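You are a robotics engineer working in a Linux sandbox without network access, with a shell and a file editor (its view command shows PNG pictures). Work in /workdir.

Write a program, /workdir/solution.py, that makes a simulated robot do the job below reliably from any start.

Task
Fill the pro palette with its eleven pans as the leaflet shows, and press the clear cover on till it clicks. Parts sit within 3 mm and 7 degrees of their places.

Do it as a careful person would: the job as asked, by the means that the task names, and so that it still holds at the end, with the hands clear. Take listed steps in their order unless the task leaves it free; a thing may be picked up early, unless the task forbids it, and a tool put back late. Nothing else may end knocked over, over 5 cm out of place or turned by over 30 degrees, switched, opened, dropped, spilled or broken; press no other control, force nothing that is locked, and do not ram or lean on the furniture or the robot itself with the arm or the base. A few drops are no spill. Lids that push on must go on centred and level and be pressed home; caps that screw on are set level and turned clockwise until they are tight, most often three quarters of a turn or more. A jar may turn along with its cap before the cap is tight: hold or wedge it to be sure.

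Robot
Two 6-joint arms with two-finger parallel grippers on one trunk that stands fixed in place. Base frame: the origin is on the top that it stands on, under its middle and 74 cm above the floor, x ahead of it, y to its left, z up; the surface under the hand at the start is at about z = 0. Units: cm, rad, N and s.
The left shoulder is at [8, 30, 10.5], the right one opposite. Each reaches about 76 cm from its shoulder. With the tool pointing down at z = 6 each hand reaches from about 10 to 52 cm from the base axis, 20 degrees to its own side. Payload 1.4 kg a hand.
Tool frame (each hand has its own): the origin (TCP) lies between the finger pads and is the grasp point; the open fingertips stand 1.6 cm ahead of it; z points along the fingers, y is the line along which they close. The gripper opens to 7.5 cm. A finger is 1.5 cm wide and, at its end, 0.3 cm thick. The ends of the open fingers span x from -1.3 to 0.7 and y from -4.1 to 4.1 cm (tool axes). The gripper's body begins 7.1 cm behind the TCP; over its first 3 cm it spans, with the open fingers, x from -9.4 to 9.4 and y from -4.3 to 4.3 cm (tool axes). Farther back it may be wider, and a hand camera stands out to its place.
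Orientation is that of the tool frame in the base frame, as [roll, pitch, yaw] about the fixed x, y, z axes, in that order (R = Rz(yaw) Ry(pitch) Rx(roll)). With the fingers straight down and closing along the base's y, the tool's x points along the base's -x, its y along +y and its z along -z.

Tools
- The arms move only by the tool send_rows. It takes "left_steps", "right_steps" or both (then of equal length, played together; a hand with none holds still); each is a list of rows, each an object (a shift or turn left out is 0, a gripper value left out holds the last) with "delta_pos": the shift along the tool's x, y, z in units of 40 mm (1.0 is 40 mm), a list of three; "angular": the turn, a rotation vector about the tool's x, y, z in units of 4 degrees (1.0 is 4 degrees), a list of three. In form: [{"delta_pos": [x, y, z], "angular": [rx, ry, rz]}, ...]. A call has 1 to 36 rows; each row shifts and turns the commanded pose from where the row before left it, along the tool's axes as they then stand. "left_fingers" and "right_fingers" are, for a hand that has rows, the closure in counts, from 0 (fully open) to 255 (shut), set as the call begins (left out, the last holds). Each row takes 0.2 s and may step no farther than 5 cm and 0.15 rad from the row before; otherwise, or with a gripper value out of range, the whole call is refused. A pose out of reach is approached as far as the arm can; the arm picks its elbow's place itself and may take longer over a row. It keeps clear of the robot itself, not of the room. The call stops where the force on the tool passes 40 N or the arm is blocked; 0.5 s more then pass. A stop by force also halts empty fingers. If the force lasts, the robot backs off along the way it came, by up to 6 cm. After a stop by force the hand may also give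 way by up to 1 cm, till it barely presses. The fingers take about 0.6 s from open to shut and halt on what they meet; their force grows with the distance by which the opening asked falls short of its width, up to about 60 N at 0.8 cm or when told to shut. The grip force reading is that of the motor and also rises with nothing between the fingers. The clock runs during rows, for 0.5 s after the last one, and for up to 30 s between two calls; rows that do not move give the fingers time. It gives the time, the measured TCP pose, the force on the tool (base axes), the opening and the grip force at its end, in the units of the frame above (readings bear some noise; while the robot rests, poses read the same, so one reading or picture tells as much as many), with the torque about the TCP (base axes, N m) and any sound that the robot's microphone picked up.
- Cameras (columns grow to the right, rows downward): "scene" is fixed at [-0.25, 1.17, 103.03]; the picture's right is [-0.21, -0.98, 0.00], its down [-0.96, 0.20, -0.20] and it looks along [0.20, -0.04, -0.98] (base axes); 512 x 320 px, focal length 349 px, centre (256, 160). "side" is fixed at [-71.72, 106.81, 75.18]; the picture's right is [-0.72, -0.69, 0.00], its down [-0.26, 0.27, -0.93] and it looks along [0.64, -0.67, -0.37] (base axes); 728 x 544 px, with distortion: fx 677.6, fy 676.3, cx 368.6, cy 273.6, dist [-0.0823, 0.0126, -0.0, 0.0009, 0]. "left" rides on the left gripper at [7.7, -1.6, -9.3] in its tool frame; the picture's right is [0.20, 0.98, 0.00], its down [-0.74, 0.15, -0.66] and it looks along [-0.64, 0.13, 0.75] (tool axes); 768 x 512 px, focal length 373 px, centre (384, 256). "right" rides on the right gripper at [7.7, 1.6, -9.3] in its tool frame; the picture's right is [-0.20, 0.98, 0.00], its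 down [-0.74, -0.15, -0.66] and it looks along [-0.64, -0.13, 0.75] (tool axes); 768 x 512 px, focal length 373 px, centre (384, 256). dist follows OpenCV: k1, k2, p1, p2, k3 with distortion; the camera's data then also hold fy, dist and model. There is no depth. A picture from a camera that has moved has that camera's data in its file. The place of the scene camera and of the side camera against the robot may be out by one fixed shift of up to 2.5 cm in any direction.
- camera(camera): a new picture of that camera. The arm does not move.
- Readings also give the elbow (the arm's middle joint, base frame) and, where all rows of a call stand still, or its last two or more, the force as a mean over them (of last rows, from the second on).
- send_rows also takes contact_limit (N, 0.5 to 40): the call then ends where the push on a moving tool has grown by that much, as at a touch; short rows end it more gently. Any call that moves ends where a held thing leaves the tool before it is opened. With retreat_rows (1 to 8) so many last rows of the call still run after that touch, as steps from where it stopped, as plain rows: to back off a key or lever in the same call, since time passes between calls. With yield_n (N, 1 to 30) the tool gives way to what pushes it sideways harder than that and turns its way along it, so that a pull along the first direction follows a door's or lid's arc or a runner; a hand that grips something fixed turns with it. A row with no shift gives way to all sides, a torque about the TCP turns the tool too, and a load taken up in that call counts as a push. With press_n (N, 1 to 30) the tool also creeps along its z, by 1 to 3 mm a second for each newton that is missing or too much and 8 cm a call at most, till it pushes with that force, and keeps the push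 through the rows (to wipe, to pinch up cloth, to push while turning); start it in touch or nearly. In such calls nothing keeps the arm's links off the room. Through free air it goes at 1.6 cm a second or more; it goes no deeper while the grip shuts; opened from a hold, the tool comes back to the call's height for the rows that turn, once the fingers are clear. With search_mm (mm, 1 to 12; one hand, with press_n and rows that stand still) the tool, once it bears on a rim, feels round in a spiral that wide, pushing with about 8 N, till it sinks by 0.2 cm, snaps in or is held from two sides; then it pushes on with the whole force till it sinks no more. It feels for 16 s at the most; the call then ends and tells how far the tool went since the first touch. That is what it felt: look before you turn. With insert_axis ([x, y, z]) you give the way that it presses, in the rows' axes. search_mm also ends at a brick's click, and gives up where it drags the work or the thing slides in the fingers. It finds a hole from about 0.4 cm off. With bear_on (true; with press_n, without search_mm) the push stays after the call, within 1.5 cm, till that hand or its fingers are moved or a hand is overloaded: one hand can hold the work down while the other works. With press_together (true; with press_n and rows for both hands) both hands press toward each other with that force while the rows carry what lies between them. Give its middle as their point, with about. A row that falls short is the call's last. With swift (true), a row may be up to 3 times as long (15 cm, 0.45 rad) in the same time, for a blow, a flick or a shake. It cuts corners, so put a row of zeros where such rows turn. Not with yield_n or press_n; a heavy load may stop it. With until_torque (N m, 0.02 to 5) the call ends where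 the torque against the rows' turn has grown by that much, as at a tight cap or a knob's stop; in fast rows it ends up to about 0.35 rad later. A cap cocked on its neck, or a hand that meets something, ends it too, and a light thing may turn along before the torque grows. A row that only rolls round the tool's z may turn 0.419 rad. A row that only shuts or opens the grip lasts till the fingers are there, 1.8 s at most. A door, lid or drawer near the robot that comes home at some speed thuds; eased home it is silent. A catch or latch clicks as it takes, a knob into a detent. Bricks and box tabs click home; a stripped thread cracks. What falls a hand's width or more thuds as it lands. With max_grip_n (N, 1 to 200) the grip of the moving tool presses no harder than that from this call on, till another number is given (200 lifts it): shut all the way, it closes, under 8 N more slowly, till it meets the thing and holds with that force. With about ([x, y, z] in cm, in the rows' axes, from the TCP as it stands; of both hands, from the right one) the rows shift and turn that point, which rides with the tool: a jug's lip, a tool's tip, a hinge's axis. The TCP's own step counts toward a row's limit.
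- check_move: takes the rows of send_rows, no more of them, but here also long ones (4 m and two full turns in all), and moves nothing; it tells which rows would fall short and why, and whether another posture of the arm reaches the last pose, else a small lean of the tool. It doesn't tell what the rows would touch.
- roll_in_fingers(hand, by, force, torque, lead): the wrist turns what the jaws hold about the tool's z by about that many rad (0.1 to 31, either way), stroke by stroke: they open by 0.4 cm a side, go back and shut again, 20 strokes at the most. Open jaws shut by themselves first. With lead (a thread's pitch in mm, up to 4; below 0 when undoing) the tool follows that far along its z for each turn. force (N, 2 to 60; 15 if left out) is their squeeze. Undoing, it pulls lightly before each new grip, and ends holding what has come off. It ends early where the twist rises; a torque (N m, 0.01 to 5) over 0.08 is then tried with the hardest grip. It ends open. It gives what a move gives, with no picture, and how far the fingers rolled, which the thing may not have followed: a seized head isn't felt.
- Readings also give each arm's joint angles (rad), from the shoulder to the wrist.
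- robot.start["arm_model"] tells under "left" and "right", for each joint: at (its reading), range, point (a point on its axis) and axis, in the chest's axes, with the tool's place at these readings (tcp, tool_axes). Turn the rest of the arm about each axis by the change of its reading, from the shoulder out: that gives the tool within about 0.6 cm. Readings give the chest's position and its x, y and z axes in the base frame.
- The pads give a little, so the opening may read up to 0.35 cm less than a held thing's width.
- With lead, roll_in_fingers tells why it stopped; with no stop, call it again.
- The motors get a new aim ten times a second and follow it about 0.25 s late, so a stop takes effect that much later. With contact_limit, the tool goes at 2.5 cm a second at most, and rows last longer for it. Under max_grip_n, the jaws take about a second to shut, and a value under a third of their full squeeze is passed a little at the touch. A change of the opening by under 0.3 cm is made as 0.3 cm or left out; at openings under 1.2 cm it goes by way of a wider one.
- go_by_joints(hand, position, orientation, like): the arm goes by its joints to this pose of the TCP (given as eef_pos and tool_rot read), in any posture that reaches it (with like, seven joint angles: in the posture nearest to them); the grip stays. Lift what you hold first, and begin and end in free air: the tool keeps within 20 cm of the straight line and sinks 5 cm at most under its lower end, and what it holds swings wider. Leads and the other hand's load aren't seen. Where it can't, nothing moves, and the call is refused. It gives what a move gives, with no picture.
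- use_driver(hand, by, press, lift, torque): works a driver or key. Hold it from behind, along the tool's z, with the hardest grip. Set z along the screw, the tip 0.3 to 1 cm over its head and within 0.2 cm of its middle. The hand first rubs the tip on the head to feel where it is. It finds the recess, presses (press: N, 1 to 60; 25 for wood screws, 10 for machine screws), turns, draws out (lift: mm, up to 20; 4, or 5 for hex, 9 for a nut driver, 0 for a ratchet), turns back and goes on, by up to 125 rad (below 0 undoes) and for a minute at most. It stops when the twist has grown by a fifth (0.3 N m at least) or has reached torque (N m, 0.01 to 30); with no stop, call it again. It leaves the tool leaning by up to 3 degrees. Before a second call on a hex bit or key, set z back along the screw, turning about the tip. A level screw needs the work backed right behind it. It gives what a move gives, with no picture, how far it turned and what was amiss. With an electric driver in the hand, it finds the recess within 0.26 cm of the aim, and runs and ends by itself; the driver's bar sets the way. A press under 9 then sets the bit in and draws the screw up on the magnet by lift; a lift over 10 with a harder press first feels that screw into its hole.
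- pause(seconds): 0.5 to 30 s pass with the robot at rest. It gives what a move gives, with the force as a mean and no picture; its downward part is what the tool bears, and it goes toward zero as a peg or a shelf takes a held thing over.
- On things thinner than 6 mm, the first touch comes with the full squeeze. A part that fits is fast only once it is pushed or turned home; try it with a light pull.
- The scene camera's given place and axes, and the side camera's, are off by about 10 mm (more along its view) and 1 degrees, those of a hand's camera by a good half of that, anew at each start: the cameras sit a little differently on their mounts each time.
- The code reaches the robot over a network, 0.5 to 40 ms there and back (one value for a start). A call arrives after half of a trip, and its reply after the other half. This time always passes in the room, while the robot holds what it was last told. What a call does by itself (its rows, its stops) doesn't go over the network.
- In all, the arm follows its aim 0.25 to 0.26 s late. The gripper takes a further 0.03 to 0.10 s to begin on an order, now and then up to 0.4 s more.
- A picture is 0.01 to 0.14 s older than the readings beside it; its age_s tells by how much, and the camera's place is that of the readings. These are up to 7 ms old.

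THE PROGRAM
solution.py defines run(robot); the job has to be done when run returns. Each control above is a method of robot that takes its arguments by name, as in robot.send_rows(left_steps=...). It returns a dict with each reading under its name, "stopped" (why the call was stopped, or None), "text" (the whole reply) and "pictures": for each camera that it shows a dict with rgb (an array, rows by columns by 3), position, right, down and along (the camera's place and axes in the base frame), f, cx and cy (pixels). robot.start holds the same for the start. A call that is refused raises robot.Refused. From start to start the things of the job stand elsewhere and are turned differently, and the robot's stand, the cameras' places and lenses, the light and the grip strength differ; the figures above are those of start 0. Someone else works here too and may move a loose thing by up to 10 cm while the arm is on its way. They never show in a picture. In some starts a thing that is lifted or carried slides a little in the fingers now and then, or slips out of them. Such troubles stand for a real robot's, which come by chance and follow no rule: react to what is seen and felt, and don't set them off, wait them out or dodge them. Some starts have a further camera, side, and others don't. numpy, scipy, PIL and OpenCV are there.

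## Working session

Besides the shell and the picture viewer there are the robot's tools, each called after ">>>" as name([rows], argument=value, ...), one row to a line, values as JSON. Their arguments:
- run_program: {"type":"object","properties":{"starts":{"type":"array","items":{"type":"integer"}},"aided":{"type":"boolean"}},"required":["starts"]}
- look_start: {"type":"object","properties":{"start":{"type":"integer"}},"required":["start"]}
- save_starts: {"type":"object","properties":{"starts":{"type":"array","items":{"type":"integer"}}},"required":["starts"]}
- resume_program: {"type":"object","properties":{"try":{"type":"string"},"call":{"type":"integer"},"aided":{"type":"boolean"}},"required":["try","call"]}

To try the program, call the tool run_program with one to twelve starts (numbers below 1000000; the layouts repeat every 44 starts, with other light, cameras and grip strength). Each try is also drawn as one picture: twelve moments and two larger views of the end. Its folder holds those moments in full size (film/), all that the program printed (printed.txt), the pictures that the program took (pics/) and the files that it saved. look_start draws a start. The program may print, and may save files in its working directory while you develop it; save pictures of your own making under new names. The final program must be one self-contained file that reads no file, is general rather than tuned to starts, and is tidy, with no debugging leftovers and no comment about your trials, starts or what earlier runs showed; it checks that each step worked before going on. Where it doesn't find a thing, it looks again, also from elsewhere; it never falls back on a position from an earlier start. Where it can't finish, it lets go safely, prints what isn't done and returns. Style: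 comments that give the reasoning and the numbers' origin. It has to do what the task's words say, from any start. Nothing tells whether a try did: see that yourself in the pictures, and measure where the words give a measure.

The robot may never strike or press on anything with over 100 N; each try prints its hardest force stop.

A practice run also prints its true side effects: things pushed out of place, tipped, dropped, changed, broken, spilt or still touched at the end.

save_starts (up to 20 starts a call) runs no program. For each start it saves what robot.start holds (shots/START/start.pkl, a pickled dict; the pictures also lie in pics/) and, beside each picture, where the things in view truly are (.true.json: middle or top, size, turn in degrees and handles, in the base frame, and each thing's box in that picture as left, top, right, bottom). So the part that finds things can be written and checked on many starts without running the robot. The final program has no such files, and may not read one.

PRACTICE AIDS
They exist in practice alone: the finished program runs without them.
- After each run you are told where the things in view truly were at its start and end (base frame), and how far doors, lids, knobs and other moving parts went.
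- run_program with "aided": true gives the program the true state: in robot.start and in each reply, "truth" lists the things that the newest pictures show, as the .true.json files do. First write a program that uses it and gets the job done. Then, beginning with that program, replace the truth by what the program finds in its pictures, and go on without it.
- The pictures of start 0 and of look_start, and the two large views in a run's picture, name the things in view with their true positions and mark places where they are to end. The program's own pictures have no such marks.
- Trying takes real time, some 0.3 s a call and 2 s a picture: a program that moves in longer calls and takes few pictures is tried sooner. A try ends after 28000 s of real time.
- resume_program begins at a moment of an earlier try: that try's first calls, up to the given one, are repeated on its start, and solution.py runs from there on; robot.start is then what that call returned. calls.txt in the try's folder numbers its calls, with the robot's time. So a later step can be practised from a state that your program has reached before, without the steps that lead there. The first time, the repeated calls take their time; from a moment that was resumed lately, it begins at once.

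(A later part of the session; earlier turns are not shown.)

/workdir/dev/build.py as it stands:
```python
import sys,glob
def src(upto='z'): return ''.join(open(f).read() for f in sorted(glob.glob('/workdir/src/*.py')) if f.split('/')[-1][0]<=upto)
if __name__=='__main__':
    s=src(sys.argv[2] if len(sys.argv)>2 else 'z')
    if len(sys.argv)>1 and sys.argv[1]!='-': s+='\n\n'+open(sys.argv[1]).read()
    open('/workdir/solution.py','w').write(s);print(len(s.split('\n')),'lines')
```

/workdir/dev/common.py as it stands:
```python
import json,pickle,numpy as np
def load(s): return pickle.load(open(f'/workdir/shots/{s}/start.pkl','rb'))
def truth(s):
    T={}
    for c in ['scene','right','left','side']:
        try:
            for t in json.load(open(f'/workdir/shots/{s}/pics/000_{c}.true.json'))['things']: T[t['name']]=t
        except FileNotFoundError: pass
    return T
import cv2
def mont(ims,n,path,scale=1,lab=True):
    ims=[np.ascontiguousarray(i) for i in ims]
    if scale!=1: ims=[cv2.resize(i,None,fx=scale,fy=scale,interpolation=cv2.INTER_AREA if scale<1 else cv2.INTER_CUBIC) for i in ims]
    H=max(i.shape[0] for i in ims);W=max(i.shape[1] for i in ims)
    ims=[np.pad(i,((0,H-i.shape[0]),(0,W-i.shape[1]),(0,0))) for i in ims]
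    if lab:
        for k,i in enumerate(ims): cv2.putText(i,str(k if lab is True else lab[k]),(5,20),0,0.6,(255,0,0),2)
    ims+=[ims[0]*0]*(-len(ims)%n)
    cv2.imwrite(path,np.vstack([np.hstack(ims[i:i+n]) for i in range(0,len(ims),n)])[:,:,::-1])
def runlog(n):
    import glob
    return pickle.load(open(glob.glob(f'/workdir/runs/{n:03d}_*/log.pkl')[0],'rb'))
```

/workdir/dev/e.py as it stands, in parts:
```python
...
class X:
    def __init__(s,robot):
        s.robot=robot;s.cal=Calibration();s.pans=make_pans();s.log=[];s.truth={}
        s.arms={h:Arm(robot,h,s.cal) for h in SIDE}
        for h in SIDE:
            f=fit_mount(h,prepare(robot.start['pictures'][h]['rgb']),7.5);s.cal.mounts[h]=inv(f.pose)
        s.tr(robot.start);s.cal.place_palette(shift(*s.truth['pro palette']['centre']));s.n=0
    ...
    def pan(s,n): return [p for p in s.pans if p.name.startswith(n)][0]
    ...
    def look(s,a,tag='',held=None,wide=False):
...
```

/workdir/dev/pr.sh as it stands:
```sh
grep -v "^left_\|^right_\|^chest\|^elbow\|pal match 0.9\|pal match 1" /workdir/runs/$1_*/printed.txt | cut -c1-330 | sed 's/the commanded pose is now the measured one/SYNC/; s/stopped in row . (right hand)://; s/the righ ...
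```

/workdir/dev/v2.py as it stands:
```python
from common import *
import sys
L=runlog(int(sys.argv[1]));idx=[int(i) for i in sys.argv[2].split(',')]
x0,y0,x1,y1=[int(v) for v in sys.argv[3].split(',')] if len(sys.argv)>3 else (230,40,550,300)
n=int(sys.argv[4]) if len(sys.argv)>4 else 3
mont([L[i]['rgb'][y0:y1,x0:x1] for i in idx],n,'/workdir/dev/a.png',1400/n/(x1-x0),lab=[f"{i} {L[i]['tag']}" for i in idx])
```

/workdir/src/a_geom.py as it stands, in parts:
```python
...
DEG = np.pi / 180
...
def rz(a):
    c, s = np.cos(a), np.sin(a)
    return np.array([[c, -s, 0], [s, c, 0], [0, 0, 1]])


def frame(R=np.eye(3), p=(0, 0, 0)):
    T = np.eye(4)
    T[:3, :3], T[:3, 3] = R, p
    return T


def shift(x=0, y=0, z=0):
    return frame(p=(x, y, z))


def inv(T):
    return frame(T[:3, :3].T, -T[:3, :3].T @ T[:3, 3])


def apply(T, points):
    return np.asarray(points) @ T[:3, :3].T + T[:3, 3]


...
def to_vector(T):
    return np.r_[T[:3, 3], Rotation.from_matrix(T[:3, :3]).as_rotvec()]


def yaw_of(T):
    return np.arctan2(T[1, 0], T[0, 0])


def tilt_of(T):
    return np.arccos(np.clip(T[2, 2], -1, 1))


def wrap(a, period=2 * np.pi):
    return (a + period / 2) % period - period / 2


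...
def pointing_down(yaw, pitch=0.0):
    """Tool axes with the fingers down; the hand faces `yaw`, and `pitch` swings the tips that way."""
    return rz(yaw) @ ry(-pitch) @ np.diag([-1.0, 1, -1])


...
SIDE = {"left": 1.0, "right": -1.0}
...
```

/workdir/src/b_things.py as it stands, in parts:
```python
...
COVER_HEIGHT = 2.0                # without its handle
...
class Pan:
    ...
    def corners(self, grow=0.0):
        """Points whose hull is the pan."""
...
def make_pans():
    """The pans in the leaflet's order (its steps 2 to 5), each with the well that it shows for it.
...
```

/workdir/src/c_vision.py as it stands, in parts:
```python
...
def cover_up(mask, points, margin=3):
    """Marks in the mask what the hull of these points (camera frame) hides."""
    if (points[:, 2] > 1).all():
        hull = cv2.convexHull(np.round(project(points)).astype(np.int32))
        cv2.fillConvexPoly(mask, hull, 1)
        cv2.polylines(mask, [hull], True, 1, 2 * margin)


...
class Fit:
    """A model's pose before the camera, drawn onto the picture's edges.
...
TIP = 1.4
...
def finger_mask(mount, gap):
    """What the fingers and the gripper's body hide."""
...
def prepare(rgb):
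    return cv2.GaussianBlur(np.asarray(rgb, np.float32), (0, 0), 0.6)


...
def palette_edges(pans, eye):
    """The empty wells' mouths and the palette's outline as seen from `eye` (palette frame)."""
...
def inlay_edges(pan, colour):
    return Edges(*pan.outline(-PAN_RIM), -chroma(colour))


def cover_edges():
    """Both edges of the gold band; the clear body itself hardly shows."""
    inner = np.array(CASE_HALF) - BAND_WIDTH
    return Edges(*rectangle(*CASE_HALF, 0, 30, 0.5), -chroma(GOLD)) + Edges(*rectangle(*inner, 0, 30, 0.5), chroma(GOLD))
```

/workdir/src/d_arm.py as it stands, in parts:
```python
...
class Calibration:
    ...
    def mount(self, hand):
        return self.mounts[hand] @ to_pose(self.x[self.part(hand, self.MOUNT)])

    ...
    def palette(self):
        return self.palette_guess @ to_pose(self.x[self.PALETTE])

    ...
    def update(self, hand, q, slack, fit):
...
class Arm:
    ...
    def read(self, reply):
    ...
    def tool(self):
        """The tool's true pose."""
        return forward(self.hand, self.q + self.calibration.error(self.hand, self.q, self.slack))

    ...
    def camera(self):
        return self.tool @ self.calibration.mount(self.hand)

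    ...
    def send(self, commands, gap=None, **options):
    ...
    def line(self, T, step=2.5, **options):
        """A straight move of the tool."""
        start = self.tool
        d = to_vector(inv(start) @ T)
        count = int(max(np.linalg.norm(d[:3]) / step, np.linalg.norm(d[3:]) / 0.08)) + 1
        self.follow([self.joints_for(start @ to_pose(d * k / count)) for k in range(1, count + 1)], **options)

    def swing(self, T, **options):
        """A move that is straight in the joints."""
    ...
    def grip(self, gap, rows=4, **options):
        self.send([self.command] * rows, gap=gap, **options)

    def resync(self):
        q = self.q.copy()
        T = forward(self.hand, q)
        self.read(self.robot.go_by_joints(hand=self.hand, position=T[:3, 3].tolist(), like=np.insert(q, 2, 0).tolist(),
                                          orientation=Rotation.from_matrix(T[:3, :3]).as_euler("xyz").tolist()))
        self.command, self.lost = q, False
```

>>> run_program(starts=[0], aided=true)

```text
start 0: the program ran to its end; ended at 366 s after 152 calls; force stops 0; side effects: none; picture: runs/011_start0/film.png
truly, at the start (base frame, cm): face powder pan middle [42.9, -3.7, 1.5], turned 77.0 degrees; contour pan middle [30.9, -3.7, 1.5], turned 144.0 degrees; highlighter pan middle [38.2, -20.9, 1.5], turned -17.0 degrees; red lip pan middle [15.5, 11.1, 0.7], turned -119.0 degrees; pink lip pan middle [44.6, -31.3, 1.5], turned -70.0 degrees; orange lip pan middle [23.5, -0.8, 1.5], turned -67.0 degrees; teal shadow pan middle [36.6, 16.5, 0.7], turned 113.0 degrees; purple shadow pan middle [55.7, 4.2, 0.7], turned -41.0 degrees; green shadow pan middle [21.3, 5.7, 1.5], turned 70.0 degrees; blue shadow pan middle [27.4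, 13.9, 0.7], turned 90.0 degrees; yellow shadow pan middle [39.7, -14.9, 1.5], turned 11.0 degrees; palette cover middle [27.7, -45.2, 2.5], turned -136.0 degrees; beige work board middle [31.6, -20.5, 0.7], turned -90.0 degrees; pro palette middle [26.6, -20.5, 1.8], turned -90.0 degrees; palette leaflet middle [59.2, -23.4, 13.3], turned -93.0 degrees; guide ring middle [34.6, 22.8, -32.2], turned -90.0 degrees
truly, at the end (base frame, cm): face powder pan middle [29.6, -14.2, 2.9], turned 68.0 degrees; contour pan middle [30.8, -20.8, 2.9], turned 90.0 degrees; highlighter pan middle [30.8, -26.9, 2.9], turned 90.0 degrees; red lip pan middle [15.5, 11.1, 0.7], turned -119.0 degrees; pink lip pan middle [44.6, -31.3, 1.5], turned -70.0 degrees; orange lip pan middle [26.7, -28.2, 2.9], turned -90.0 degrees; teal shadow pan middle [36.6, 16.5, 0.7], turned 113.0 degrees; purple shadow pan middle [55.7, 4.2, 0.7], turned -41.0 degrees; green shadow pan middle [21.3, 5.7, 1.5], turned 70.0 degrees; blue shadow pan middle [27.4, 13.9, 0.7], turned 90.0 degrees; yellow shadow pan middle [39.7, -14.9, 1.5], turned 11.0 degrees; palette cover middle [27.7, -45.2, 2.5], turned -136.0 degrees; pro palette middle [26.7, -20.5, 1.8], turned -90.0 degrees; beige work board middle [31.6, -20.5, 0.7], turned -90.0 degrees; palette leaflet middle [59.2, -23.4, 13.3], turned -93.0 degrees; guide ring middle [34.6, 22.8, -32.2], turned -90.0 degrees
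251  0.289 -0.245] deg [-0.108 -0.047 -0.017]
    inhand 1.00/28 change mm [0.007 0.    0.055] [ 0.132 -0.223 -0.021] | bottom in well mm [ 2.842 -1.501 -0.966] tilt [-0.377 -0.091] yaw -0.2
(['clock: 324.8', 'the right tool went since the first touch: [-0.19, 0.2, -0.61]', 'stopped in row 3 (right hand): it sank and bears again, or is held from two sides; the commanded pose is now the measured one'], [1.68, -0.19, 9.58])
[40] search pal match 0.94/211 tool corr mm [-0.17   0.387  0.243] deg [ 0.016 -0.022 -0.109]
    inhand 1.00/28 change mm [-0.012  0.002  0.047] [ 0.379 -0.269  0.151] | bottom in well mm [ 0.8    0.143 -7.087] tilt [-0.246  0.508] yaw 0.1
-- (0, 0, 3)
[41] down pal match 0.96/219 tool corr mm [0.122 0.069 0.005] deg [-0.037  0.001  0.033]
    inhand 1.00/28 change mm [-0.01   0.007 -0.002] [-0.152 -0.022 -0.112] | bottom in well mm [ 0.835 -0.301 -2.248] tilt [-0.129  0.292] yaw 3.1
(['clock: 337.1', 'the right tool went since the first touch: [-0.03, 0.0, -0.5]', 'stopped in row 3 (right hand): it sank and bears again, or is held from two sides; the commanded pose is now the measured one'], [2.34, 0.42, 9.73])
[42] search pal match 0.95/215 tool corr mm [-0.027 -0.872  0.201] deg [ 0.067 -0.012  0.185]
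    inhand 1.00/28 change mm [ 0.087 -0.011  0.006] [-0.406  0.313 -0.043] | bottom in well mm [ 1.163 -0.233 -7.192] tilt [-1.01   0.389] yaw 1.7
-- (0, 0, 0)
[43] down pal match 0.94/212 tool corr mm [ 0.223 -0.442 -0.007] deg [0.076 0.011 0.006]
    inhand 1.00/28 change mm [-0.007  0.009 -0.004] [ 0.338 -0.003  0.19 ] | bottom in well mm [ 0.699  0.27  -7.06 ] tilt [ 0.227 -0.473] yaw 0.0
STOP None
(['clock: 360.0', 'the right tool went since the first touch: [-0.01, -0.05, 0.01]'], [1.21, -0.43, 9.93])
[44] search pal match 0.94/212 tool corr mm [-0.001 -0.41  -0.307] deg [-0.06  -0.031  0.174]
    inhand 1.00/28 change mm [-0.018 -0.007  0.021] [-0.079 -0.157  0.016] | bottom in well mm [ 0.803 -0.014 -6.871] tilt [-0.134 -0.977] yaw -0.3
RESYNC 360.0 (['clock: 360.8'], None) [-1.257 -1.147 -0.358  2.001 -0.025  0.242]
[  0.824 -16.831 -16.205   8.939  -0.012  -0.177]
[45] open pal match 0.93/214 tool corr mm [-0.755  0.3    0.218] deg [-0.053 -0.148 -0.034]
    inhand 0.47/40 change mm [ 0.001 -0.373 -4.093] [6.669 1.578 0.085] | bottom in well mm [ 2.04   1.388 -4.076] tilt [ 0.936 -7.696] yaw -0.2
{'name': 'orange lip pan', 'centre': [26.7, -28.2, 2.9], 'size': [2.8, 2.8, 1.4], 'yaw': -90.0, 'tilt': 0, 'foot_top_z': [2.2, 3.6]}
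```

```bash
cd /workdir; sh dev/pr.sh 011 | head -100
```

```text
===== high -17.00000000000001
pan 1.0 [ 38.983 -20.679   2.124]
err [-0.016  0.029  0.132] [ 0.008 -0.082  0.168]
2.68
    inhand 1.00/29  [ 0.105 -0.593  0.258] [-0.154  0.083 -0.12 ] |  [74.755 59.411 14.398] tilt [ 0.688 -0.168] yaw -17.8
[6] above pal match 0.84/380 tool corr mm [ 1.1   -0.444  0.027] deg [0.056 0.136 0.057]
    inhand 1.00/30  [ 0.016 -0.085  0.105] [0.37  0.169 0.086] |  [ 1.161  1.52  19.464] tilt [ 0.089 -0.8  ] yaw 0.7
-- (0.15, 0, 0)
[7] down pal match 0.85/338 tool corr mm [-0.326 -0.191 -0.115] deg [ 0.024 -0.074 -0.041]
    inhand 1.00/30  [ 0.086  0.11  -0.105] [ 0.028 -0.396 -0.13 ] |  [ 0.563 -0.626 -5.841] tilt [-0.074  0.047] yaw -0.0
STOP None
(['clock: 59.0', 'went: [-0.01, -0.05, -0.01]'], [-0.64, 1.91, 9.88])
[8] search pal match 0.83/335 tool corr mm [-0.041  0.528 -0.114] deg [-0.03   0.002  0.086]
    inhand 1.00/32  [-0.04   0.042  0.397] [-0.31  -0.079 -0.022] |  [ 0.619 -0.691 -5.541] tilt [-1.036  0.045] yaw 0.0
RESYNC 61.8 (['clock: 62.5'], None) [-0.056  1.233 -0.024 -1.209 -0.999 -0.056]
[  1.069 -15.102 -14.602   3.898   1.946   1.09 ]
-- (0, -0.15, 0)
[9] down pal match 0.85/336 tool corr mm [-0.113 -0.068  0.161] deg [ 0.014  0.003 -0.014]
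    inhand 1.00/31  [ 0.023  0.029 -0.047] [-0.062  0.09   0.028] |  [ 0.319 -0.562 -5.742] tilt [-0.007  0.258] yaw -0.1
STOP None
(['clock: 85.3', 'went: [-0.01, -0.05, 0.0]'], [-0.01, 1.19, 9.97])
[10] search pal match 0.83/340 tool corr mm [-0.52   0.121 -0.157] deg [ 0.012  0.018 -0.045]
    inhand 1.00/32  [-0.025  0.227 -0.118] [0.11  0.187 0.045] |  [ 0.339 -0.505 -5.899] tilt [-0.558 -0.087] yaw -0.3
RESYNC 88.1 (['clock: 88.8'], None) [-0.492  0.062  0.165 -1.479 -1.957 -0.513]
[ -1.452 -16.608 -15.821  10.12    0.842   0.556]
-- (-0.1, 0.1, 1.5)
[11] down pal match 0.86/324 tool corr mm [0.013 0.181 0.024] deg [-0.021  0.039 -0.046]
    inhand 1.00/31  [-0.017  0.016 -0.045] [-0.094 -0.101  0.049] |  [ 0.114  0.089 -1.459] tilt [-0.162  0.5  ] yaw 1.5
STOP None
(['clock: 110.8', 'went: [-0.01, -0.05, -0.5]'], [-0.08, 0.64, 10.06])
[12] search pal match 0.81/314 tool corr mm [ 0.074  0.046 -0.092] deg [ 0.03  -0.016  0.139]
    inhand 1.00/31  [ 0.019 -0.046  0.636] [-0.927  0.814 -0.668] |  [ 0.027 -0.12  -5.753] tilt [-0.277 -0.034] yaw 1.1
RESYNC 113.6 (['clock: 114.3'], None) [ 0.588  1.34  -1.064  0.688 -1.196  0.557]
[ -1.795 -21.611 -11.701  10.032   1.01   -0.796]
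-- (0, 0, 0)
[13] down pal match 0.84/324 tool corr mm [-0.224  0.51   0.346] deg [-0.084 -0.007 -0.048]
    inhand 1.00/32  [ 0.032  0.167 -0.189] [0.001 0.003 0.089] |  [-0.322  0.014 -5.844] tilt [0.301 0.284] yaw 0.4
STOP None
(['clock: 136.9', 'went: [-0.01, -0.07, -0.03]'], [-0.19, 1.18, 9.82])
[14] search pal match 0.80/328 tool corr mm [ 0.679 -0.67  -0.408] deg [0.126 0.094 0.255]
    inhand 1.00/33  [-0.011 -0.051  0.419] [0.249 1.051 0.373] |  [ 0.127 -0.511 -5.851] tilt [-0.659  0.054] yaw 0.3
RESYNC 136.9 (['clock: 137.8'], None) [-0.537 -1.865  0.025 -0.132  1.234  0.966]
[  1.976 -11.327 -10.729   3.406  -0.094  -1.55 ]
[15] open pal match 0.83/317 tool corr mm [0.048 0.451 0.508] deg [-0.146  0.055 -0.06 ]
    inhand 1.00/40  [-1.156  0.043 -8.289] [-0.297  1.336 -0.558] |  [-0.078 -0.207 -5.416] tilt [0.245 0.238] yaw -0.3
{'name': 'highlighter pan', 'centre': [30.8, -26.9, 2.9], 'size': [5.2, 2.8, 1.4], 'yaw': 90.0, 'tilt': 0, 'foot_top_z': [2.2, 3.6]}
===== contour 54.00000000000001
[16] pre pal match 0.88/24 tool corr mm [0. 0. 0.] deg [0. 0. 0.]
pan 1.0 [31.888 -3.58   2.057]
err [0.065 0.151 0.119] [ 0.089 -0.078  0.114]
5.1
    inhand 1.00/20  [-1.062 -0.     0.771] [-0.31  -0.259  0.348] |  [  3.415 167.88   12.262] tilt [1.546 1.466] yaw -36.1
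    inhand 1.00/20  [ 0.122 -0.    -0.055] [ 0.112  0.197 -0.118] |  [ 0.835 -0.399 18.518] tilt [-0.125  0.143] yaw -0.5
-- (0.2, 0.2, 0)
    inhand 1.00/20  [-0.002 -0.     0.018] [ 0.295  0.082 -0.246] |  [ 2.922  2.724 -0.3  ] tilt [-0.144  0.16 ] yaw -0.0
STOP None
(['clock: 179.1', 'went: [0.04, -0.01, -0.03]'], [0.26, 0.08, 9.9])
    inhand 1.00/20  [-0.327 -0.    -0.086] [-0.023 -1.884 -0.072] |  [ 2.948  2.588 -0.694] tilt [2.261 0.236] yaw -0.6
RESYNC 181.9 (['clock: 182.6'], None) [ 0.947  0.494  0.197 -1.32  -0.992  1.444]
[ -2.846 -21.339 -14.638   9.865   0.509  -1.345]
-- (0, 0, -2.5)
    inhand 1.00/20  [-0.024 -0.     0.016] [-0.096 -0.021  0.114] |  [-0.54  -0.725 -0.734] tilt [-0.003  0.064] yaw -2.4
STOP None
(['clock: 205.0', 'went: [0.06, 0.02, -0.18]'], [0.94, 0.3, 9.96])
    inhand 1.00/21  [-0.894  0.067 -0.068] [ 0.83  -5.855 -0.386] |  [-0.486 -0.092 -2.531] tilt [ 6.11  -0.797] yaw -2.6
RESYNC 207.8 (['clock: 208.6'], None) [ 0.68  -0.148  0.575 -0.712 -1.954  0.678]
[ -0.122 -20.184 -16.062  10.316   1.957  -0.121]
-- (0, 0, 0)
    inhand 1.00/22  [0.842 0.133 0.85 ] [-0.282 -0.725  0.294] |  [-0.972 -0.652 -0.927] tilt [0.9  0.03] yaw 0.4
(['clock: 216.8', 'went: [0.1, 0.03, -0.58]', ' SANK; SYNC'], [0.7, -0.79, 7.89])
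    inhand 1.00/20  [-0.016 -0.047 -0.009] [-0.252 -0.192  0.268] |  [ 0.35  -0.455 -6.671] tilt [0.255 0.045] yaw 0.4
    inhand 1.00/40  [ 0.127  0.02  -0.079] [ 0.016 -0.675 -0.136] |  [ 0.064 -0.474 -6.769] tilt [0.94  0.053] yaw 0.2
{'name': 'contour pan', 'centre': [30.7, -20.8, 2.9], 'size': [5.2, 2.8, 1.4], 'yaw': 91.0, 'tilt': 0, 'foot_top_z': [2.2, 3.6]}
===== face 35.47888275923769
[26] pre pal match 0.00/0 tool corr mm [0. 0. 0.] deg [0. 0. 0.]
pan 1.0 [43.815 -3.464  2.097]
err [-0.028 -0.08   0.065] [-0.092  0.019  0.077]
5.08
[27] lifted pal match 0.00/0 tool corr mm [0. 0. 0.] deg [0. 0. 0.]
    inhand 1.00/32  [0.213 0.497 0.694] [ 0.01  -0.246 -0.   ] |  [131.436 105.565   8.256] tilt [1.211 0.418] yaw -12.5
    inhand 1.00/32  [0.099 0.101 0.069] [ 0.051 -0.12  -0.   ] |  [-0.826 -0.511 19.681] tilt [0.03  0.255] yaw -20.2
-- (-0.2, 0, 0)
    inhand 1.00/32  [-0.096 -0.06  -0.121] [-0.048  0.043 -0.   ] |  [-5.166 -0.805 -0.233] tilt [0.584 0.122] yaw -20.0
STOP None
(['clock: 255.4', 'went: [0.1, -0.01, -0.03]'], [-0.43, 0.09, 10.4])
    inhand 1.00/33  [-0.27  -0.198  0.071] [ 3.903 -3.817  0.   ] |  [-3.308 -0.08   0.007] tilt [ 0.77  -0.877] yaw -21.3
RESYNC 258.2 (['clock: 258.9'], None) [-1.219  0.966 -1.021  0.473 -2.135 -0.189]
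[  1.047 -19.518 -16.376   8.037   2.082   0.025]
-- (0, 0.2, 0)
    inhand 1.00/32  [ 0.049 -0.034  0.033] [ 0.229 -0.106  0.   ] |  [-1.11   1.512 -0.1  ] tilt [0.29  0.314] yaw -20.2
STOP None
(['clock: 281.9', 'went: [0.19, 0.07, -0.19]'], [-1.5, -1.34, 10.48])
    inhand 1.00/32  [0.051 0.147 0.189] [ 0.78  -0.937 -0.   ] |  [ 1.6    3.433 -1.28 ] tilt [-2.231 -3.795] yaw -23.3
RESYNC 284.7 (['clock: 285.4'], None) [ 0.12   0.885  0.29  -0.167 -0.95   0.109]
[  2.696 -17.167 -17.719  10.124   2.178   0.691]
-- (0, 0, 0)
    inhand 1.00/32  [-0.111 -0.145 -0.08 ] [ 0.219 -0.231 -0.   ] |  [-2.061 -0.725 -0.189] tilt [0.513 0.468] yaw -19.8
(['clock: 293.8', 'went: [0.2, 0.13, -0.5]', ' SANK; SYNC'], [-0.22, -0.81, 9.15])
    inhand 1.00/32  [-0.174 -0.257 -0.165] [ 0.12  -0.212  0.   ] |  [ 0.191  0.766 -5.418] tilt [0.614 0.402] yaw -19.8
    inhand 1.00/40  [ 1.243 -0.673 -1.343] [-0.593 -0.375  0.   ] |  [ 0.143  0.707 -6.356] tilt [ 0.509 -0.002] yaw -19.9
```

```bash
cd /workdir/dev; tail -3 ../runs/011_start0/calls.txt | cut -c1-200; python - <<'E'
s=open('x_common.py').read()
s=s.replace("""        for h in SIDE:
            f=fit_mount""","""        if state:
            d,c,sl=pickle.load(open(state,'rb'));s.cal.__dict__.update(d);s.arms['right'].command=c;s.arms['right'].slack=sl;s.n=0;return
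        for h in SIDE:
            f=fit_mount""").replace("def __init__(s,robot):","def __init__(s,robot,state=None):")
open('x_common.py','w').write(s)
E
cat > e6.py <<'E'
def said(a): return [l for l in a.reply['text'].split('\n') if not l.startswith(('left_','right_','chest','elbow','right joints'))],a.reply.get('right_mean force'),a.reply['right_ft_force']
def run(robot):
    x=X(robot,'/workdir/runs/011_start0/state.pkl');a=x.arms['right']
    for n in ('high','contour','face','orange'): x.pan(n).seated=True
    T=frame(rz(-46*DEG),(28.4,-44.9,2.8));R=pointing_down(-46*DEG)
    a.line(shift(z=3)@a.tool);a.swing(frame(R,T[:3,3]+[-1,1,7]),gap=6);x.look(a,'pre')
    e=cover_edges();f=Fit(x.im,x.mask,e,inv(a.camera)@T,[1,1,.3,.02,.02,.05],(14,8,5,3,2,2));T=a.camera@f.pose;print(f.match,f.seen,to_vector(T))
    goal=T@frame(pointing_down(0),(0,0,TIP+.3));a.line(shift(z=2)@goal,settle=0);a.line(goal,step=.4);a.line(goal);print(a.tool[:3,3]-goal[:3,3])
    G=inv(a.tool)@T;a.grip(0,rows=6,max_grip_n=50);print(a.gap);a.line(shift(z=4.5)@a.tool,step=1)
    def inhand(G,tag):
        x.look(a,tag);M=x.cal.mount('right');f=Fit(x.im,x.mask,e,inv(M)@G,[.3,.3,.3,.05,.05,.05],(12,6,3,2,2));G2=M@f.pose;d=to_vector(inv(G)@G2)
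        w=inv(x.cal.palette)@a.tool@G2@shift(z=-COVER_HEIGHT)
        print(f'    inhand {f.match:.2f}/{f.seen}',d[:3]*10,d[3:]/DEG,'|',w[:3,3]*10,w[:2,2]/DEG,'%.2f'%(wrap(yaw_of(w),np.pi)/DEG),np.sqrt(np.diag(np.linalg.inv(f.information))));return G2
    G=inhand(G,'lifted')
    tg=lambda h,o=(0,0):x.cal.palette@shift(*o,h+COVER_HEIGHT)@inv(G)
    a.swing(tg(2.5));G=inhand(G,'above')
    a.line(tg(1.1),step=.5);G=inhand(G,'hover')
    for i in range(2): a.line(tg(.3),step=.3)
    G=inhand(G,'hover2')
    a.line(tg(-.5),step=.2);print(said(a));G=inhand(G,'down')
    a.line(tg(-1.2),step=.2);print(said(a));G=inhand(G,'down2')
    for p in (8,15,22,30):
        a.send([a.command]*8,press_n=p);print(p,said(a));G=inhand(G,'press');print(x.truth['palette cover']);a.resync()
    a.grip(6);a.line(shift(z=5)@a.tool,step=1);x.look(a,'end')
E
cat x_common.py e6.py > e.py; python build.py e.py
```

```text
150 363.9 s send_rows
151 363.9 s camera
152 365.9 s send_rows
681 lines
```

>>> resume_program(try="011_start0", call=152, aided=true)

```text
start 0: the program ran to its end; ended at 408 s after 35 calls; force stops 0; side effects: none; picture: runs/012_start0/film.png
truly, at the start (base frame, cm): face powder pan middle [42.9, -3.7, 1.5], turned 77.0 degrees; contour pan middle [30.9, -3.7, 1.5], turned 144.0 degrees; highlighter pan middle [38.2, -20.9, 1.5], turned -17.0 degrees; red lip pan middle [15.5, 11.1, 0.7], turned -119.0 degrees; pink lip pan middle [44.6, -31.3, 1.5], turned -70.0 degrees; orange lip pan middle [23.5, -0.8, 1.5], turned -67.0 degrees; teal shadow pan middle [36.6, 16.5, 0.7], turned 113.0 degrees; purple shadow pan middle [55.7, 4.2, 0.7], turned -41.0 degrees; green shadow pan middle [21.3, 5.7, 1.5], turned 70.0 degrees; blue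 shadow pan middle [27.4, 13.9, 0.7], turned 90.0 degrees; yellow shadow pan middle [39.7, -14.9, 1.5], turned 11.0 degrees; palette cover middle [27.7, -45.2, 2.5], turned -136.0 degrees; beige work board middle [31.6, -20.5, 0.7], turned -90.0 degrees; pro palette middle [26.6, -20.5, 1.8], turned -90.0 degrees; palette leaflet middle [59.2, -23.4, 13.3], turned -93.0 degrees; guide ring middle [34.6, 22.8, -32.2], turned -90.0 degrees
truly, at the end (base frame, cm): face powder pan middle [29.6, -14.2, 2.9], turned 68.0 degrees; contour pan middle [30.8, -20.8, 2.9], turned 90.0 degrees; highlighter pan middle [30.8, -26.9, 2.9], turned 90.0 degrees; red lip pan middle [15.5, 11.1, 0.7], turned -119.0 degrees; pink lip pan middle [44.6, -31.3, 1.5], turned -70.0 degrees; orange lip pan middle [26.7, -28.2, 2.9], turned -90.0 degrees; teal shadow pan middle [36.6, 16.5, 0.7], turned 113.0 degrees; purple shadow pan middle [55.7, 4.2, 0.7], turned -41.0 degrees; green shadow pan middle [21.3, 5.7, 1.5], turned 70.0 degrees; blue shadow pan middle [27.4, 13.9, 0.7], turned 90.0 degrees; yellow shadow pan middle [39.7, -14.9, 1.5], turned 11.0 degrees; palette cover middle [26.7, -20.6, 3.9], turned -90.0 degrees; pro palette middle [26.7, -20.6, 1.8], turned -90.0 degrees; beige work board middle [31.6, -20.5, 0.7], turned -90.0 degrees; palette leaflet middle [59.2, -23.4, 13.3], turned -93.0 degrees; guide ring middle [34.6, 22.8, -32.2], turned -90.0 degrees
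003 0.002 0.001 0.001]
(['clock: 389.8'], [0.01, 0.86, 3.4], [0.7, 0.5, 3.0])
[5] down pal match 0.89/290 tool corr mm [ 0.426 -0.057 -0.269] deg [0.001 0.028 0.002]
    inhand 0.99/173 [-0.012 -0.009  0.021] [-0.008 -0.023 -0.002] | [ 0.12  -0.026 -5.197] [0.216 0.007] 0.22 [0.003 0.012 0.003 0.002 0.001 0.001]
(['clock: 391.9'], [0.88, 1.96, 10.61], [0.8, 1.9, 10.9])
[6] down2 pal match 0.90/289 tool corr mm [ 0.408  0.386 -0.213] deg [-0.08   0.026 -0.07 ]
    inhand 0.99/173 [-0.002 -0.023 -0.006] [ 0.02  -0.016 -0.005] | [ 0.423  0.031 -5.441] [ 0.083 -0.043] 0.10 [0.003 0.012 0.003 0.001 0.001 0.001]
STOP None
8 (['clock: 394.0'], [0.65, 0.96, 9.38], [-1.0, 0.5, 8.4])
[7] press pal match 0.88/288 tool corr mm [ 0.122  0.114 -0.007] deg [-0.028  0.002 -0.018]
    inhand 1.00/173 [ 0.    -0.017 -0.   ] [ 0.012 -0.018  0.006] | [ 0.409 -0.03  -5.396] [ 0.067 -0.081] 0.04 [0.003 0.012 0.003 0.001 0.001 0.001]
{'name': 'palette cover', 'centre': [26.7, -20.5, 4.0], 'size': [19.6, 13.2, 3.4], 'yaw': -90.0, 'tilt': 0, 'foot_top_z': [2.3, 5.7]}
STOP None
15 (['clock: 397.0'], [3.48, 1.64, 12.14], [2.8, 2.2, 16.2])
[8] press pal match 0.88/290 tool corr mm [ 0.173 -0.451 -0.155] deg [0.059 0.009 0.047]
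    inhand 1.00/173 [-0.004 -0.005  0.   ] [ 0.     0.011 -0.001] | [-0.23  -0.171 -5.57 ] [-0.147 -0.241] 0.05 [0.003 0.012 0.003 0.001 0.001 0.001]
{'name': 'palette cover', 'centre': [26.7, -20.6, 4.0], 'size': [19.6, 13.2, 3.4], 'yaw': -90.0, 'tilt': 0, 'foot_top_z': [2.3, 5.7]}
STOP None
22 (['clock: 399.9', 'heard: snap'], [3.39, 1.92, 15.29], [3.3, 1.7, 22.0])
[9] press pal match 0.89/290 tool corr mm [-0.146  0.061 -0.335] deg [-0.017 -0.054  0.032]
    inhand 1.00/173 [-0.174 -0.047  0.227] [-0.428  0.952  0.038] | [-0.041 -0.006 -6.44 ] [-0.041 -0.143] 0.05 [0.003 0.013 0.003 0.002 0.001 0.001]
{'name': 'palette cover', 'centre': [26.7, -20.5, 3.9], 'size': [19.6, 13.2, 3.4], 'yaw': -90.0, 'tilt': 0, 'foot_top_z': [2.2, 5.6]}
STOP None
30 (['clock: 402.9'], [2.63, 2.18, 18.0], [2.5, 2.9, 26.7])
[10] press pal match 0.88/287 tool corr mm [-1.69   0.625 -1.195] deg [-0.077 -0.397 -0.026]
    inhand 1.00/173 [-0.208 -0.048  0.218] [-0.378  1.077  0.067] | [-0.049 -0.018 -6.42 ] [-0.096 -0.164] 0.06 [0.003 0.013 0.003 0.002 0.001 0.001]
{'name': 'palette cover', 'centre': [26.7, -20.5, 3.9], 'size': [19.6, 13.2, 3.4], 'yaw': -90.0, 'tilt': 0, 'foot_top_z': [2.2, 5.6]}
[11] end pal match 0.88/274 tool corr mm [ 0.949 -0.27   1.097] deg [0.092 0.289 0.005]
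```

```bash
cd /workdir; ls runs; sh dev/pr.sh 012 | head -20; cd dev; python v2.py 12 0,2,4,6,7,11 0,0,768,440 2
```

```text
004_start0
005_start0
006_start0
007_start0
008_start0
008_start5
009_start0
010_start0
011_start0
012_start0
[0] pre pal match 0.00/0 tool corr mm [0. 0. 0.] deg [0. 0. 0.]
1.0 198 [ 28.452 -45.157   2.779  -0.006  -0.004  -0.811]
[-0.008 -0.041  0.02 ]
4.35
[1] lifted pal match 0.00/0 tool corr mm [0. 0. 0.] deg [0. 0. 0.]
    inhand 1.00/173 [-0.129 -0.51   0.537] [ 0.005 -0.082  0.38 ] | [  10.236 -248.364   22.983] [0.373 0.291] -45.92 [0.004 0.012 0.003 0.002 0.001 0.001]
    inhand 0.99/173 [0.046 0.023 0.078] [-0.02   0.027 -0.016] | [ 1.948  3.861 23.284] [-0.334 -0.391] 0.26 [0.003 0.013 0.003 0.002 0.001 0.001]
    inhand 0.98/173 [-0.021  0.018 -0.004] [-0.007  0.01  -0.011] | [ 1.533 -0.31   8.394] [-0.006  0.185] 0.15 [0.004 0.013 0.003 0.002 0.001 0.001]
    inhand 0.99/173 [ 0.015  0.005 -0.001] [-0.009 -0.014 -0.003] | [ 1.447 -0.245  2.981] [-0.242  0.072] -0.14 [0.004 0.012 0.003 0.002 0.001 0.001]
(['clock: 389.8'], [0.01, 0.86, 3.4], [0.7, 0.5, 3.0])
[5] down pal match 0.89/290 tool corr mm [ 0.426 -0.057 -0.269] deg [0.001 0.028 0.002]
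    inhand 0.99/173 [-0.012 -0.009  0.021] [-0.008 -0.023 -0.002] | [ 0.12  -0.026 -5.197] [0.216 0.007] 0.22 [0.003 0.012 0.003 0.002 0.001 0.001]
(['clock: 391.9'], [0.88, 1.96, 10.61], [0.8, 1.9, 10.9])
    inhand 0.99/173 [-0.002 -0.023 -0.006] [ 0.02  -0.016 -0.005] | [ 0.423  0.031 -5.441] [ 0.083 -0.043] 0.10 [0.003 0.012 0.003 0.001 0.001 0.001]
STOP None
8 (['clock: 394.0'], [0.65, 0.96, 9.38], [-1.0, 0.5, 8.4])
[7] press pal match 0.88/288 tool corr mm [ 0.122  0.114 -0.007] deg [-0.028  0.002 -0.018]
    inhand 1.00/173 [ 0.    -0.017 -0.   ] [ 0.012 -0.018  0.006] | [ 0.409 -0.03  -5.396] [ 0.067 -0.081] 0.04 [0.003 0.012 0.003 0.001 0.001 0.001]
{'name': 'palette cover', 'centre': [26.7, -20.5, 4.0], 'size': [19.6, 13.2, 3.4], 'yaw': -90.0, 'tilt': 0, 'foot_top_z': [2.3, 5.7]}
STOP None
```

View /workdir/dev/a.png

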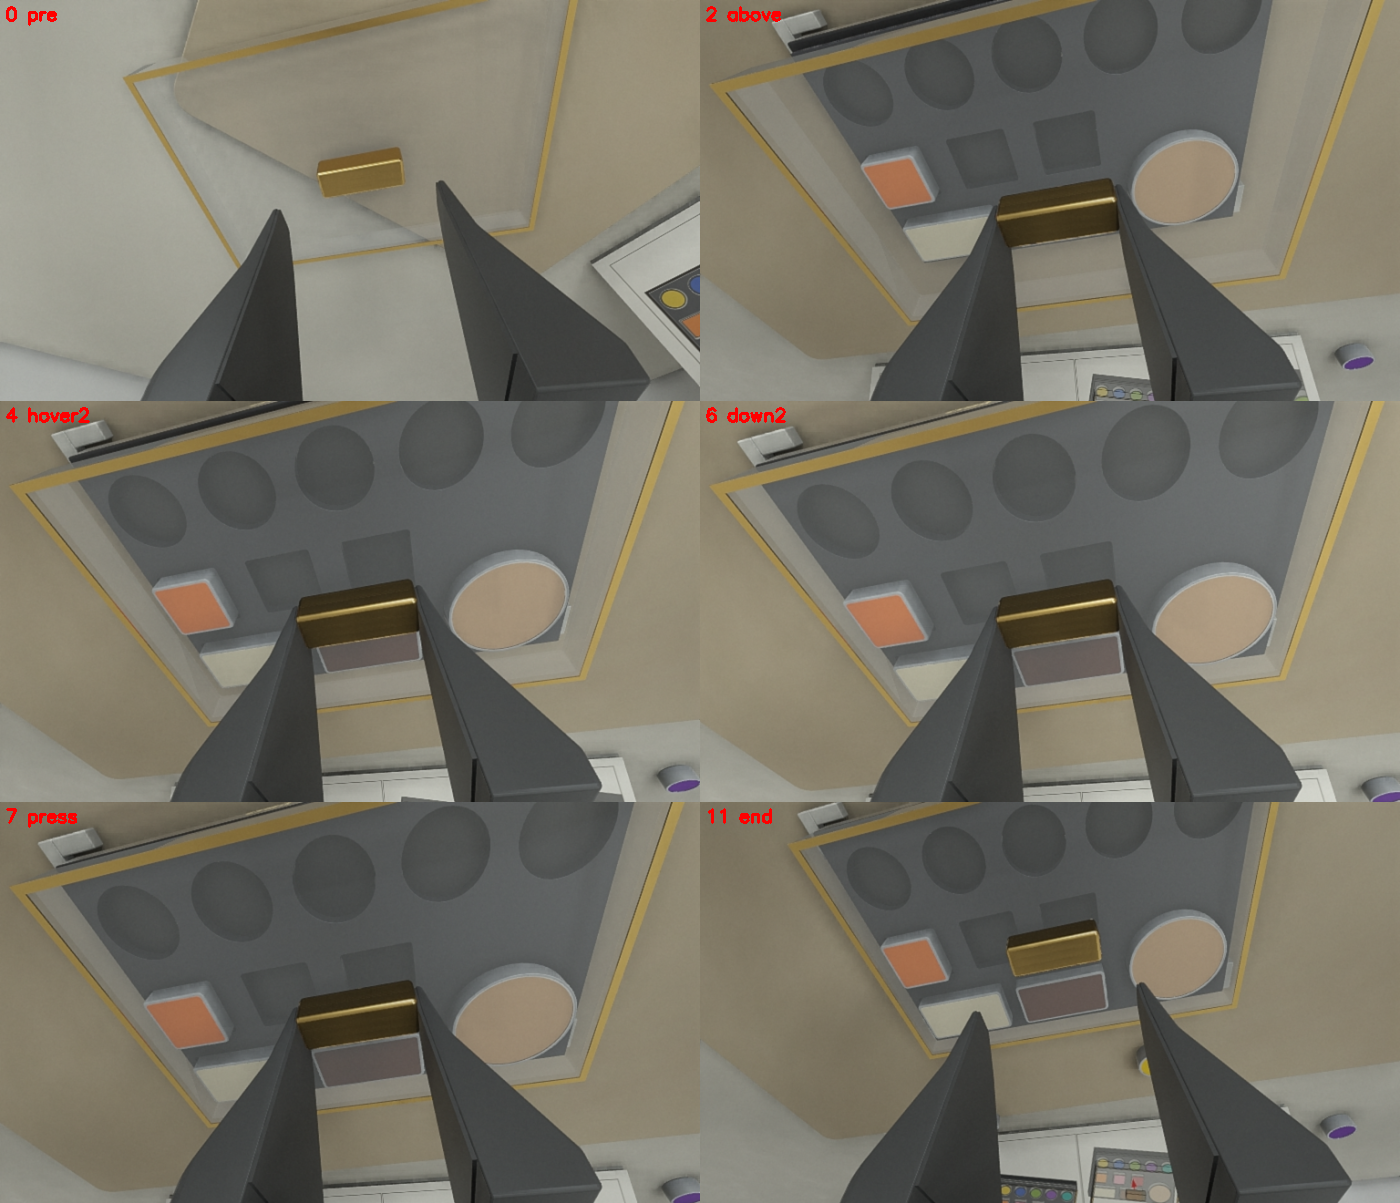

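```bash
cd /workdir/dev; ls ../src; cat > t4.py <<'E'
from build import src
from common import *
exec(src('d'));np.set_printoptions(precision=2,suppress=True,linewidth=170)
pans=make_pans();P={p.name[:4]:p for p in pans}
cases=[(9,13,'yell',[]),(9,14,'yell',[]),(11,7,'high',[]),(11,13,'high',[]),(11,24,'cont',['high']),(11,25,'cont',['high']),(11,35,'face',['high','cont']),(11,40,'oran',['high','cont','face']),(11,43,'oran',['high','cont','face'])]
Ls={9:runlog(9),11:runlog(11)}
for run,i,n,seated in cases:
    l=Ls[run][i];pan=P[n];out=[]
    for p in pans: p.seated=p.name[:4] in seated
    for gam in (1,1.6,2.2):
        im=prepare(255*(l['rgb']/255.)**gam);mask=finger_mask(l['mount'],l['gap']);pal=l['pal'];g=pal@pan.well@shift(z=.8)
        m=mask.copy();cover_up(m,apply(g,pan.corners(.15)))
        for p in pans:
            if p.seated: cover_up(m,apply(pal@p.well@shift(z=.8),p.corners(.1)))
        pal=Fit(im,m,palette_edges(pans,inv(pal)[:3,3]),pal,[1,1,1,.05,.05,.05],(3,2,2),.4).pose
        f=Fit(im,mask,inlay_edges(pan,255*(pan.colour/255)**gam),g,[.3,.3,.3,.1,.1,1e-3 if pan.is_round else .1],(5,3,2,2))
        w=inv(pal@pan.well)@f.pose;out.append(np.r_[(w[:3,3]-[0,0,.8])*10,tilt_of(w)/DEG])
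    print(n,l['tag'][:4],*out)
E
python t4.py
```

```text
a_geom.py
b_things.py
c_vision.py
d_arm.py
yell sear [-0.04 -0.47 -0.35  0.76] [-0.55 -0.56  0.48  0.03] [-0.75 -0.6   0.82  0.35]
yell open [ 0.4  -0.38 -1.1   0.51] [-0.2  -0.49 -0.15  0.09] [-0.56 -0.57  0.43  0.34]
high down [ 0.55 -0.61  0.12  0.02] [ 0.5  -0.48 -0.13  0.06] [ 0.45 -0.4  -0.28  0.12]
high down [-0.27  0.14  0.1   0.42] [-0.28  0.28 -0.15  0.41] [-0.33  0.32 -0.26  0.48]
cont sear [-0.16 -0.36 -0.12  0.56] [-0.24 -0.01 -0.34  0.45] [-0.3  -0.02 -0.33  0.27]
cont open [ 0.28 -0.45 -0.76  0.97] [-0.85 -0.36  0.03  1.31] [-1.36 -0.28  0.6   0.48]
face open [ 0.31  0.72 -0.37  0.5 ] [-0.19  0.59 -0.21  0.72] [-0.47  0.5  -0.15  0.78]
oran sear [ 0.03  0.31 -0.06  0.68] [-0.02  0.27 -0.05  0.88] [-0.07  0.17  0.01  2.4 ]
oran down [ 0.1   0.16 -0.09  0.88] [ 0.05  0.11 -0.06  0.41] [-0.02 -0.    0.04  1.92]
```

```bash
cd /workdir/dev; cat > v1.py <<'E'
from common import *
S=[27,3,6,9,12,17,22,26,30,33,38,41]
mont([load(s)['pictures']['scene']['rgb'] for s in S],3,'a.png',1,lab=S)
E
python v1.py
```

```text
(no output)
```

View /workdir/dev/a.png

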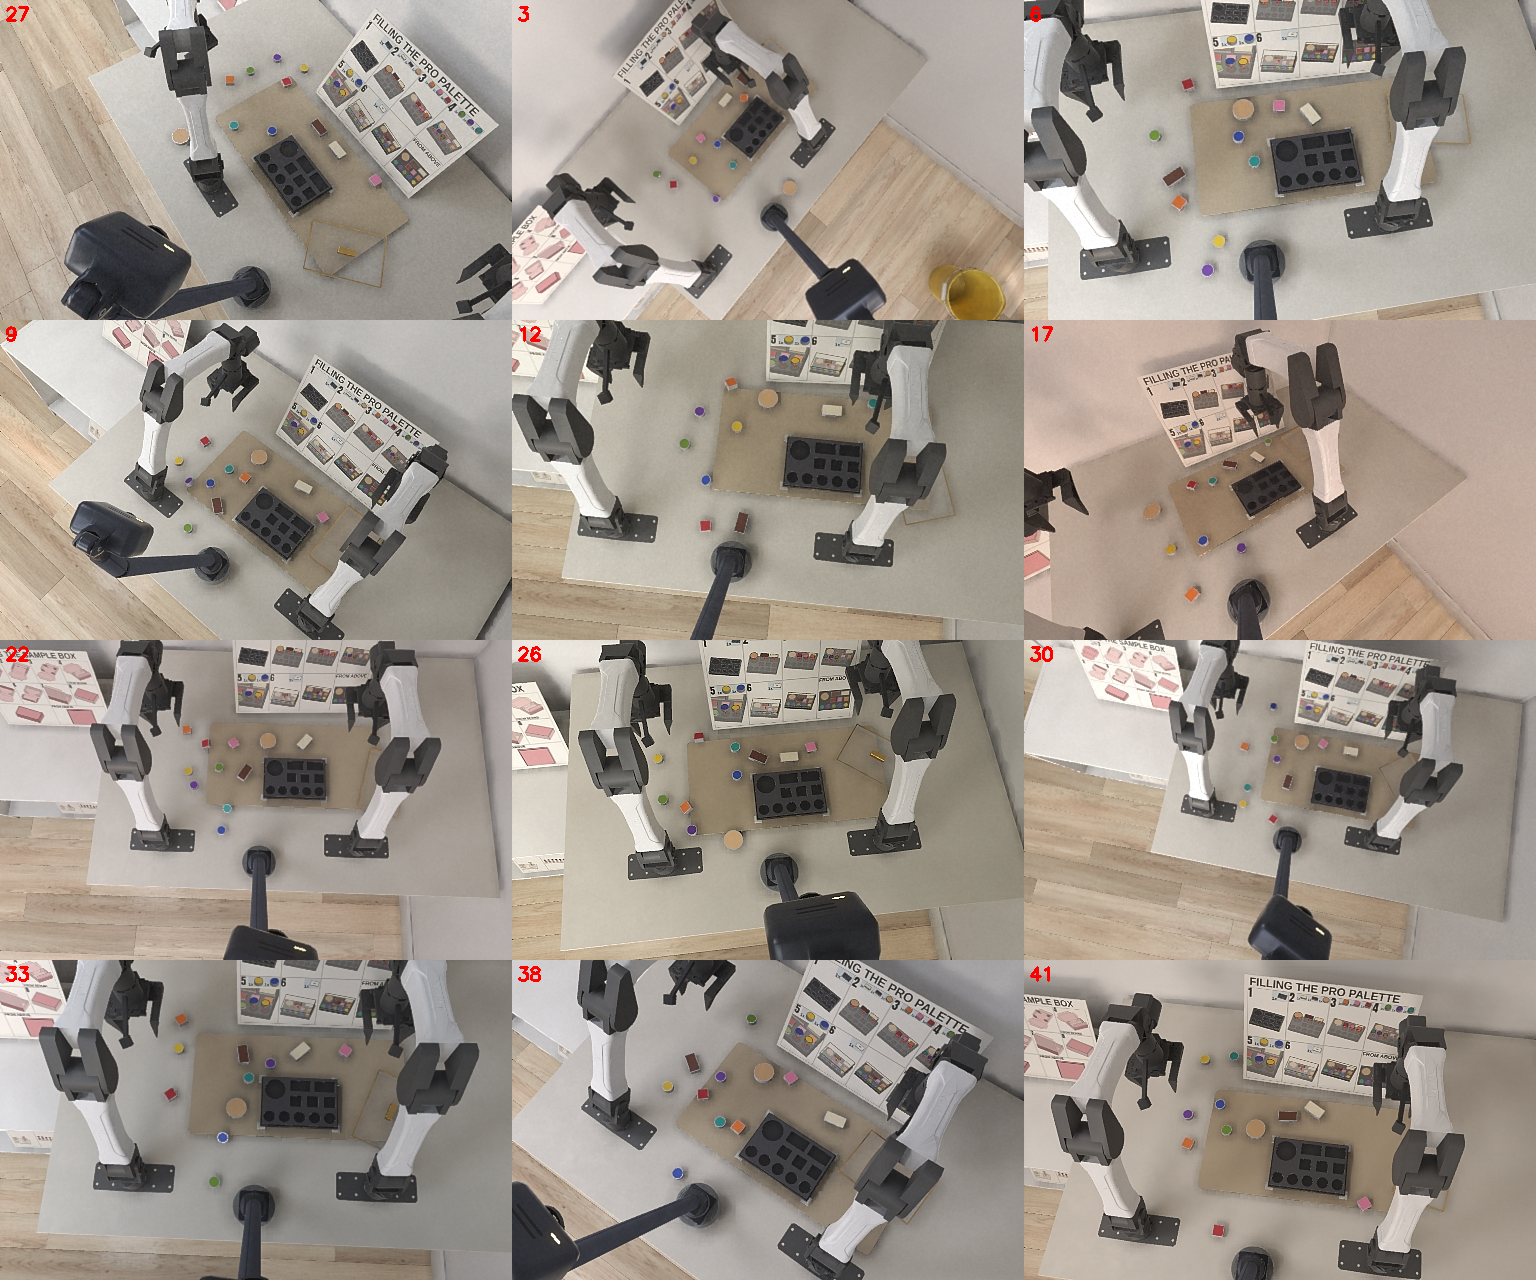

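```bash
cd /workdir/dev; cat > v1.py <<'E'
from common import *
print([(k,v['centre']) for k,v in truth(27).items()])
S=[s for s in (27,9,38,6,3,26,22,17,12,30,33,41) if 'side' in load(s)['pictures']][:4]
for s in range(0,48,3): print(s,load(s)['pictures']['scene']['position'],end=' ')
mont([load(s)['pictures']['side']['rgb'] for s in S],2,'a.png',1,lab=S)
print([(s,truth(s)['palette leaflet']['size'],truth(s)['palette leaflet']['centre'],truth(s)['palette leaflet']['yaw']) for s in (0,1,2,41) ])
E
python v1.py
```

```text
[('face powder pan', [6.1, 46.9, 0.7]), ('contour pan', [41.4, 27.0, 1.5]), ('highlighter pan', [41.4, 18.3, 1.5]), ('red lip pan', [42.6, 45.3, 1.5]), ('pink lip pan', [44.5, 5.2, 1.5]), ('orange lip pan', [28.5, 56.0, 0.7]), ('teal shadow pan', [20.8, 41.1, 1.5]), ('purple shadow pan', [45.8, 55.0, 0.7]), ('green shadow pan', [35.8, 55.5, 0.7]), ('blue shadow pan', [29.2, 33.5, 1.5]), ('yellow shadow pan', [50.7, 47.0, 0.7]), ('palette cover', [25.0, -6.0, 2.5])]
0 [ -0.25   1.17 103.03] 3 [  5.88  -4.43 112.14] 6 [ -4.07  -2.45 101.51] 9 [-14.27 -27.38 126.95] 12 [  3.45  -8.17 107.06] 15 [  2.25   7.77 102.83] 18 [  8.85  -7.85 143.52] 21 [ 17.91  18.   104.56] 24 [-10.5    9.54 105.53] 27 [ -7.03  -8.5  105.64] 30 [1.0300e+00 5.0000e-02 1.0631e+02] 33 [-2.15 -1.05 99.76] 36 [ 31.71 -28.35 101.12] 39 [  3.96 -10.91 102.12] 42 [ 10.97   9.25 101.53] 45 [-17.67  -5.83 133.58] [(0, [42.0, 19.3, 26.5], [59.2, -23.4, 13.3], -93.0), (1, [42.0, 19.3, 26.5], [58.7, -9.6, 13.3], -90.0), (2, [42.0, 19.3, 26.5], [58.3, -16.3, 13.3], -93.0), (41, [42.0, 19.3, 26.5], [58.8, -10.8, 13.3], -92.0)]
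```

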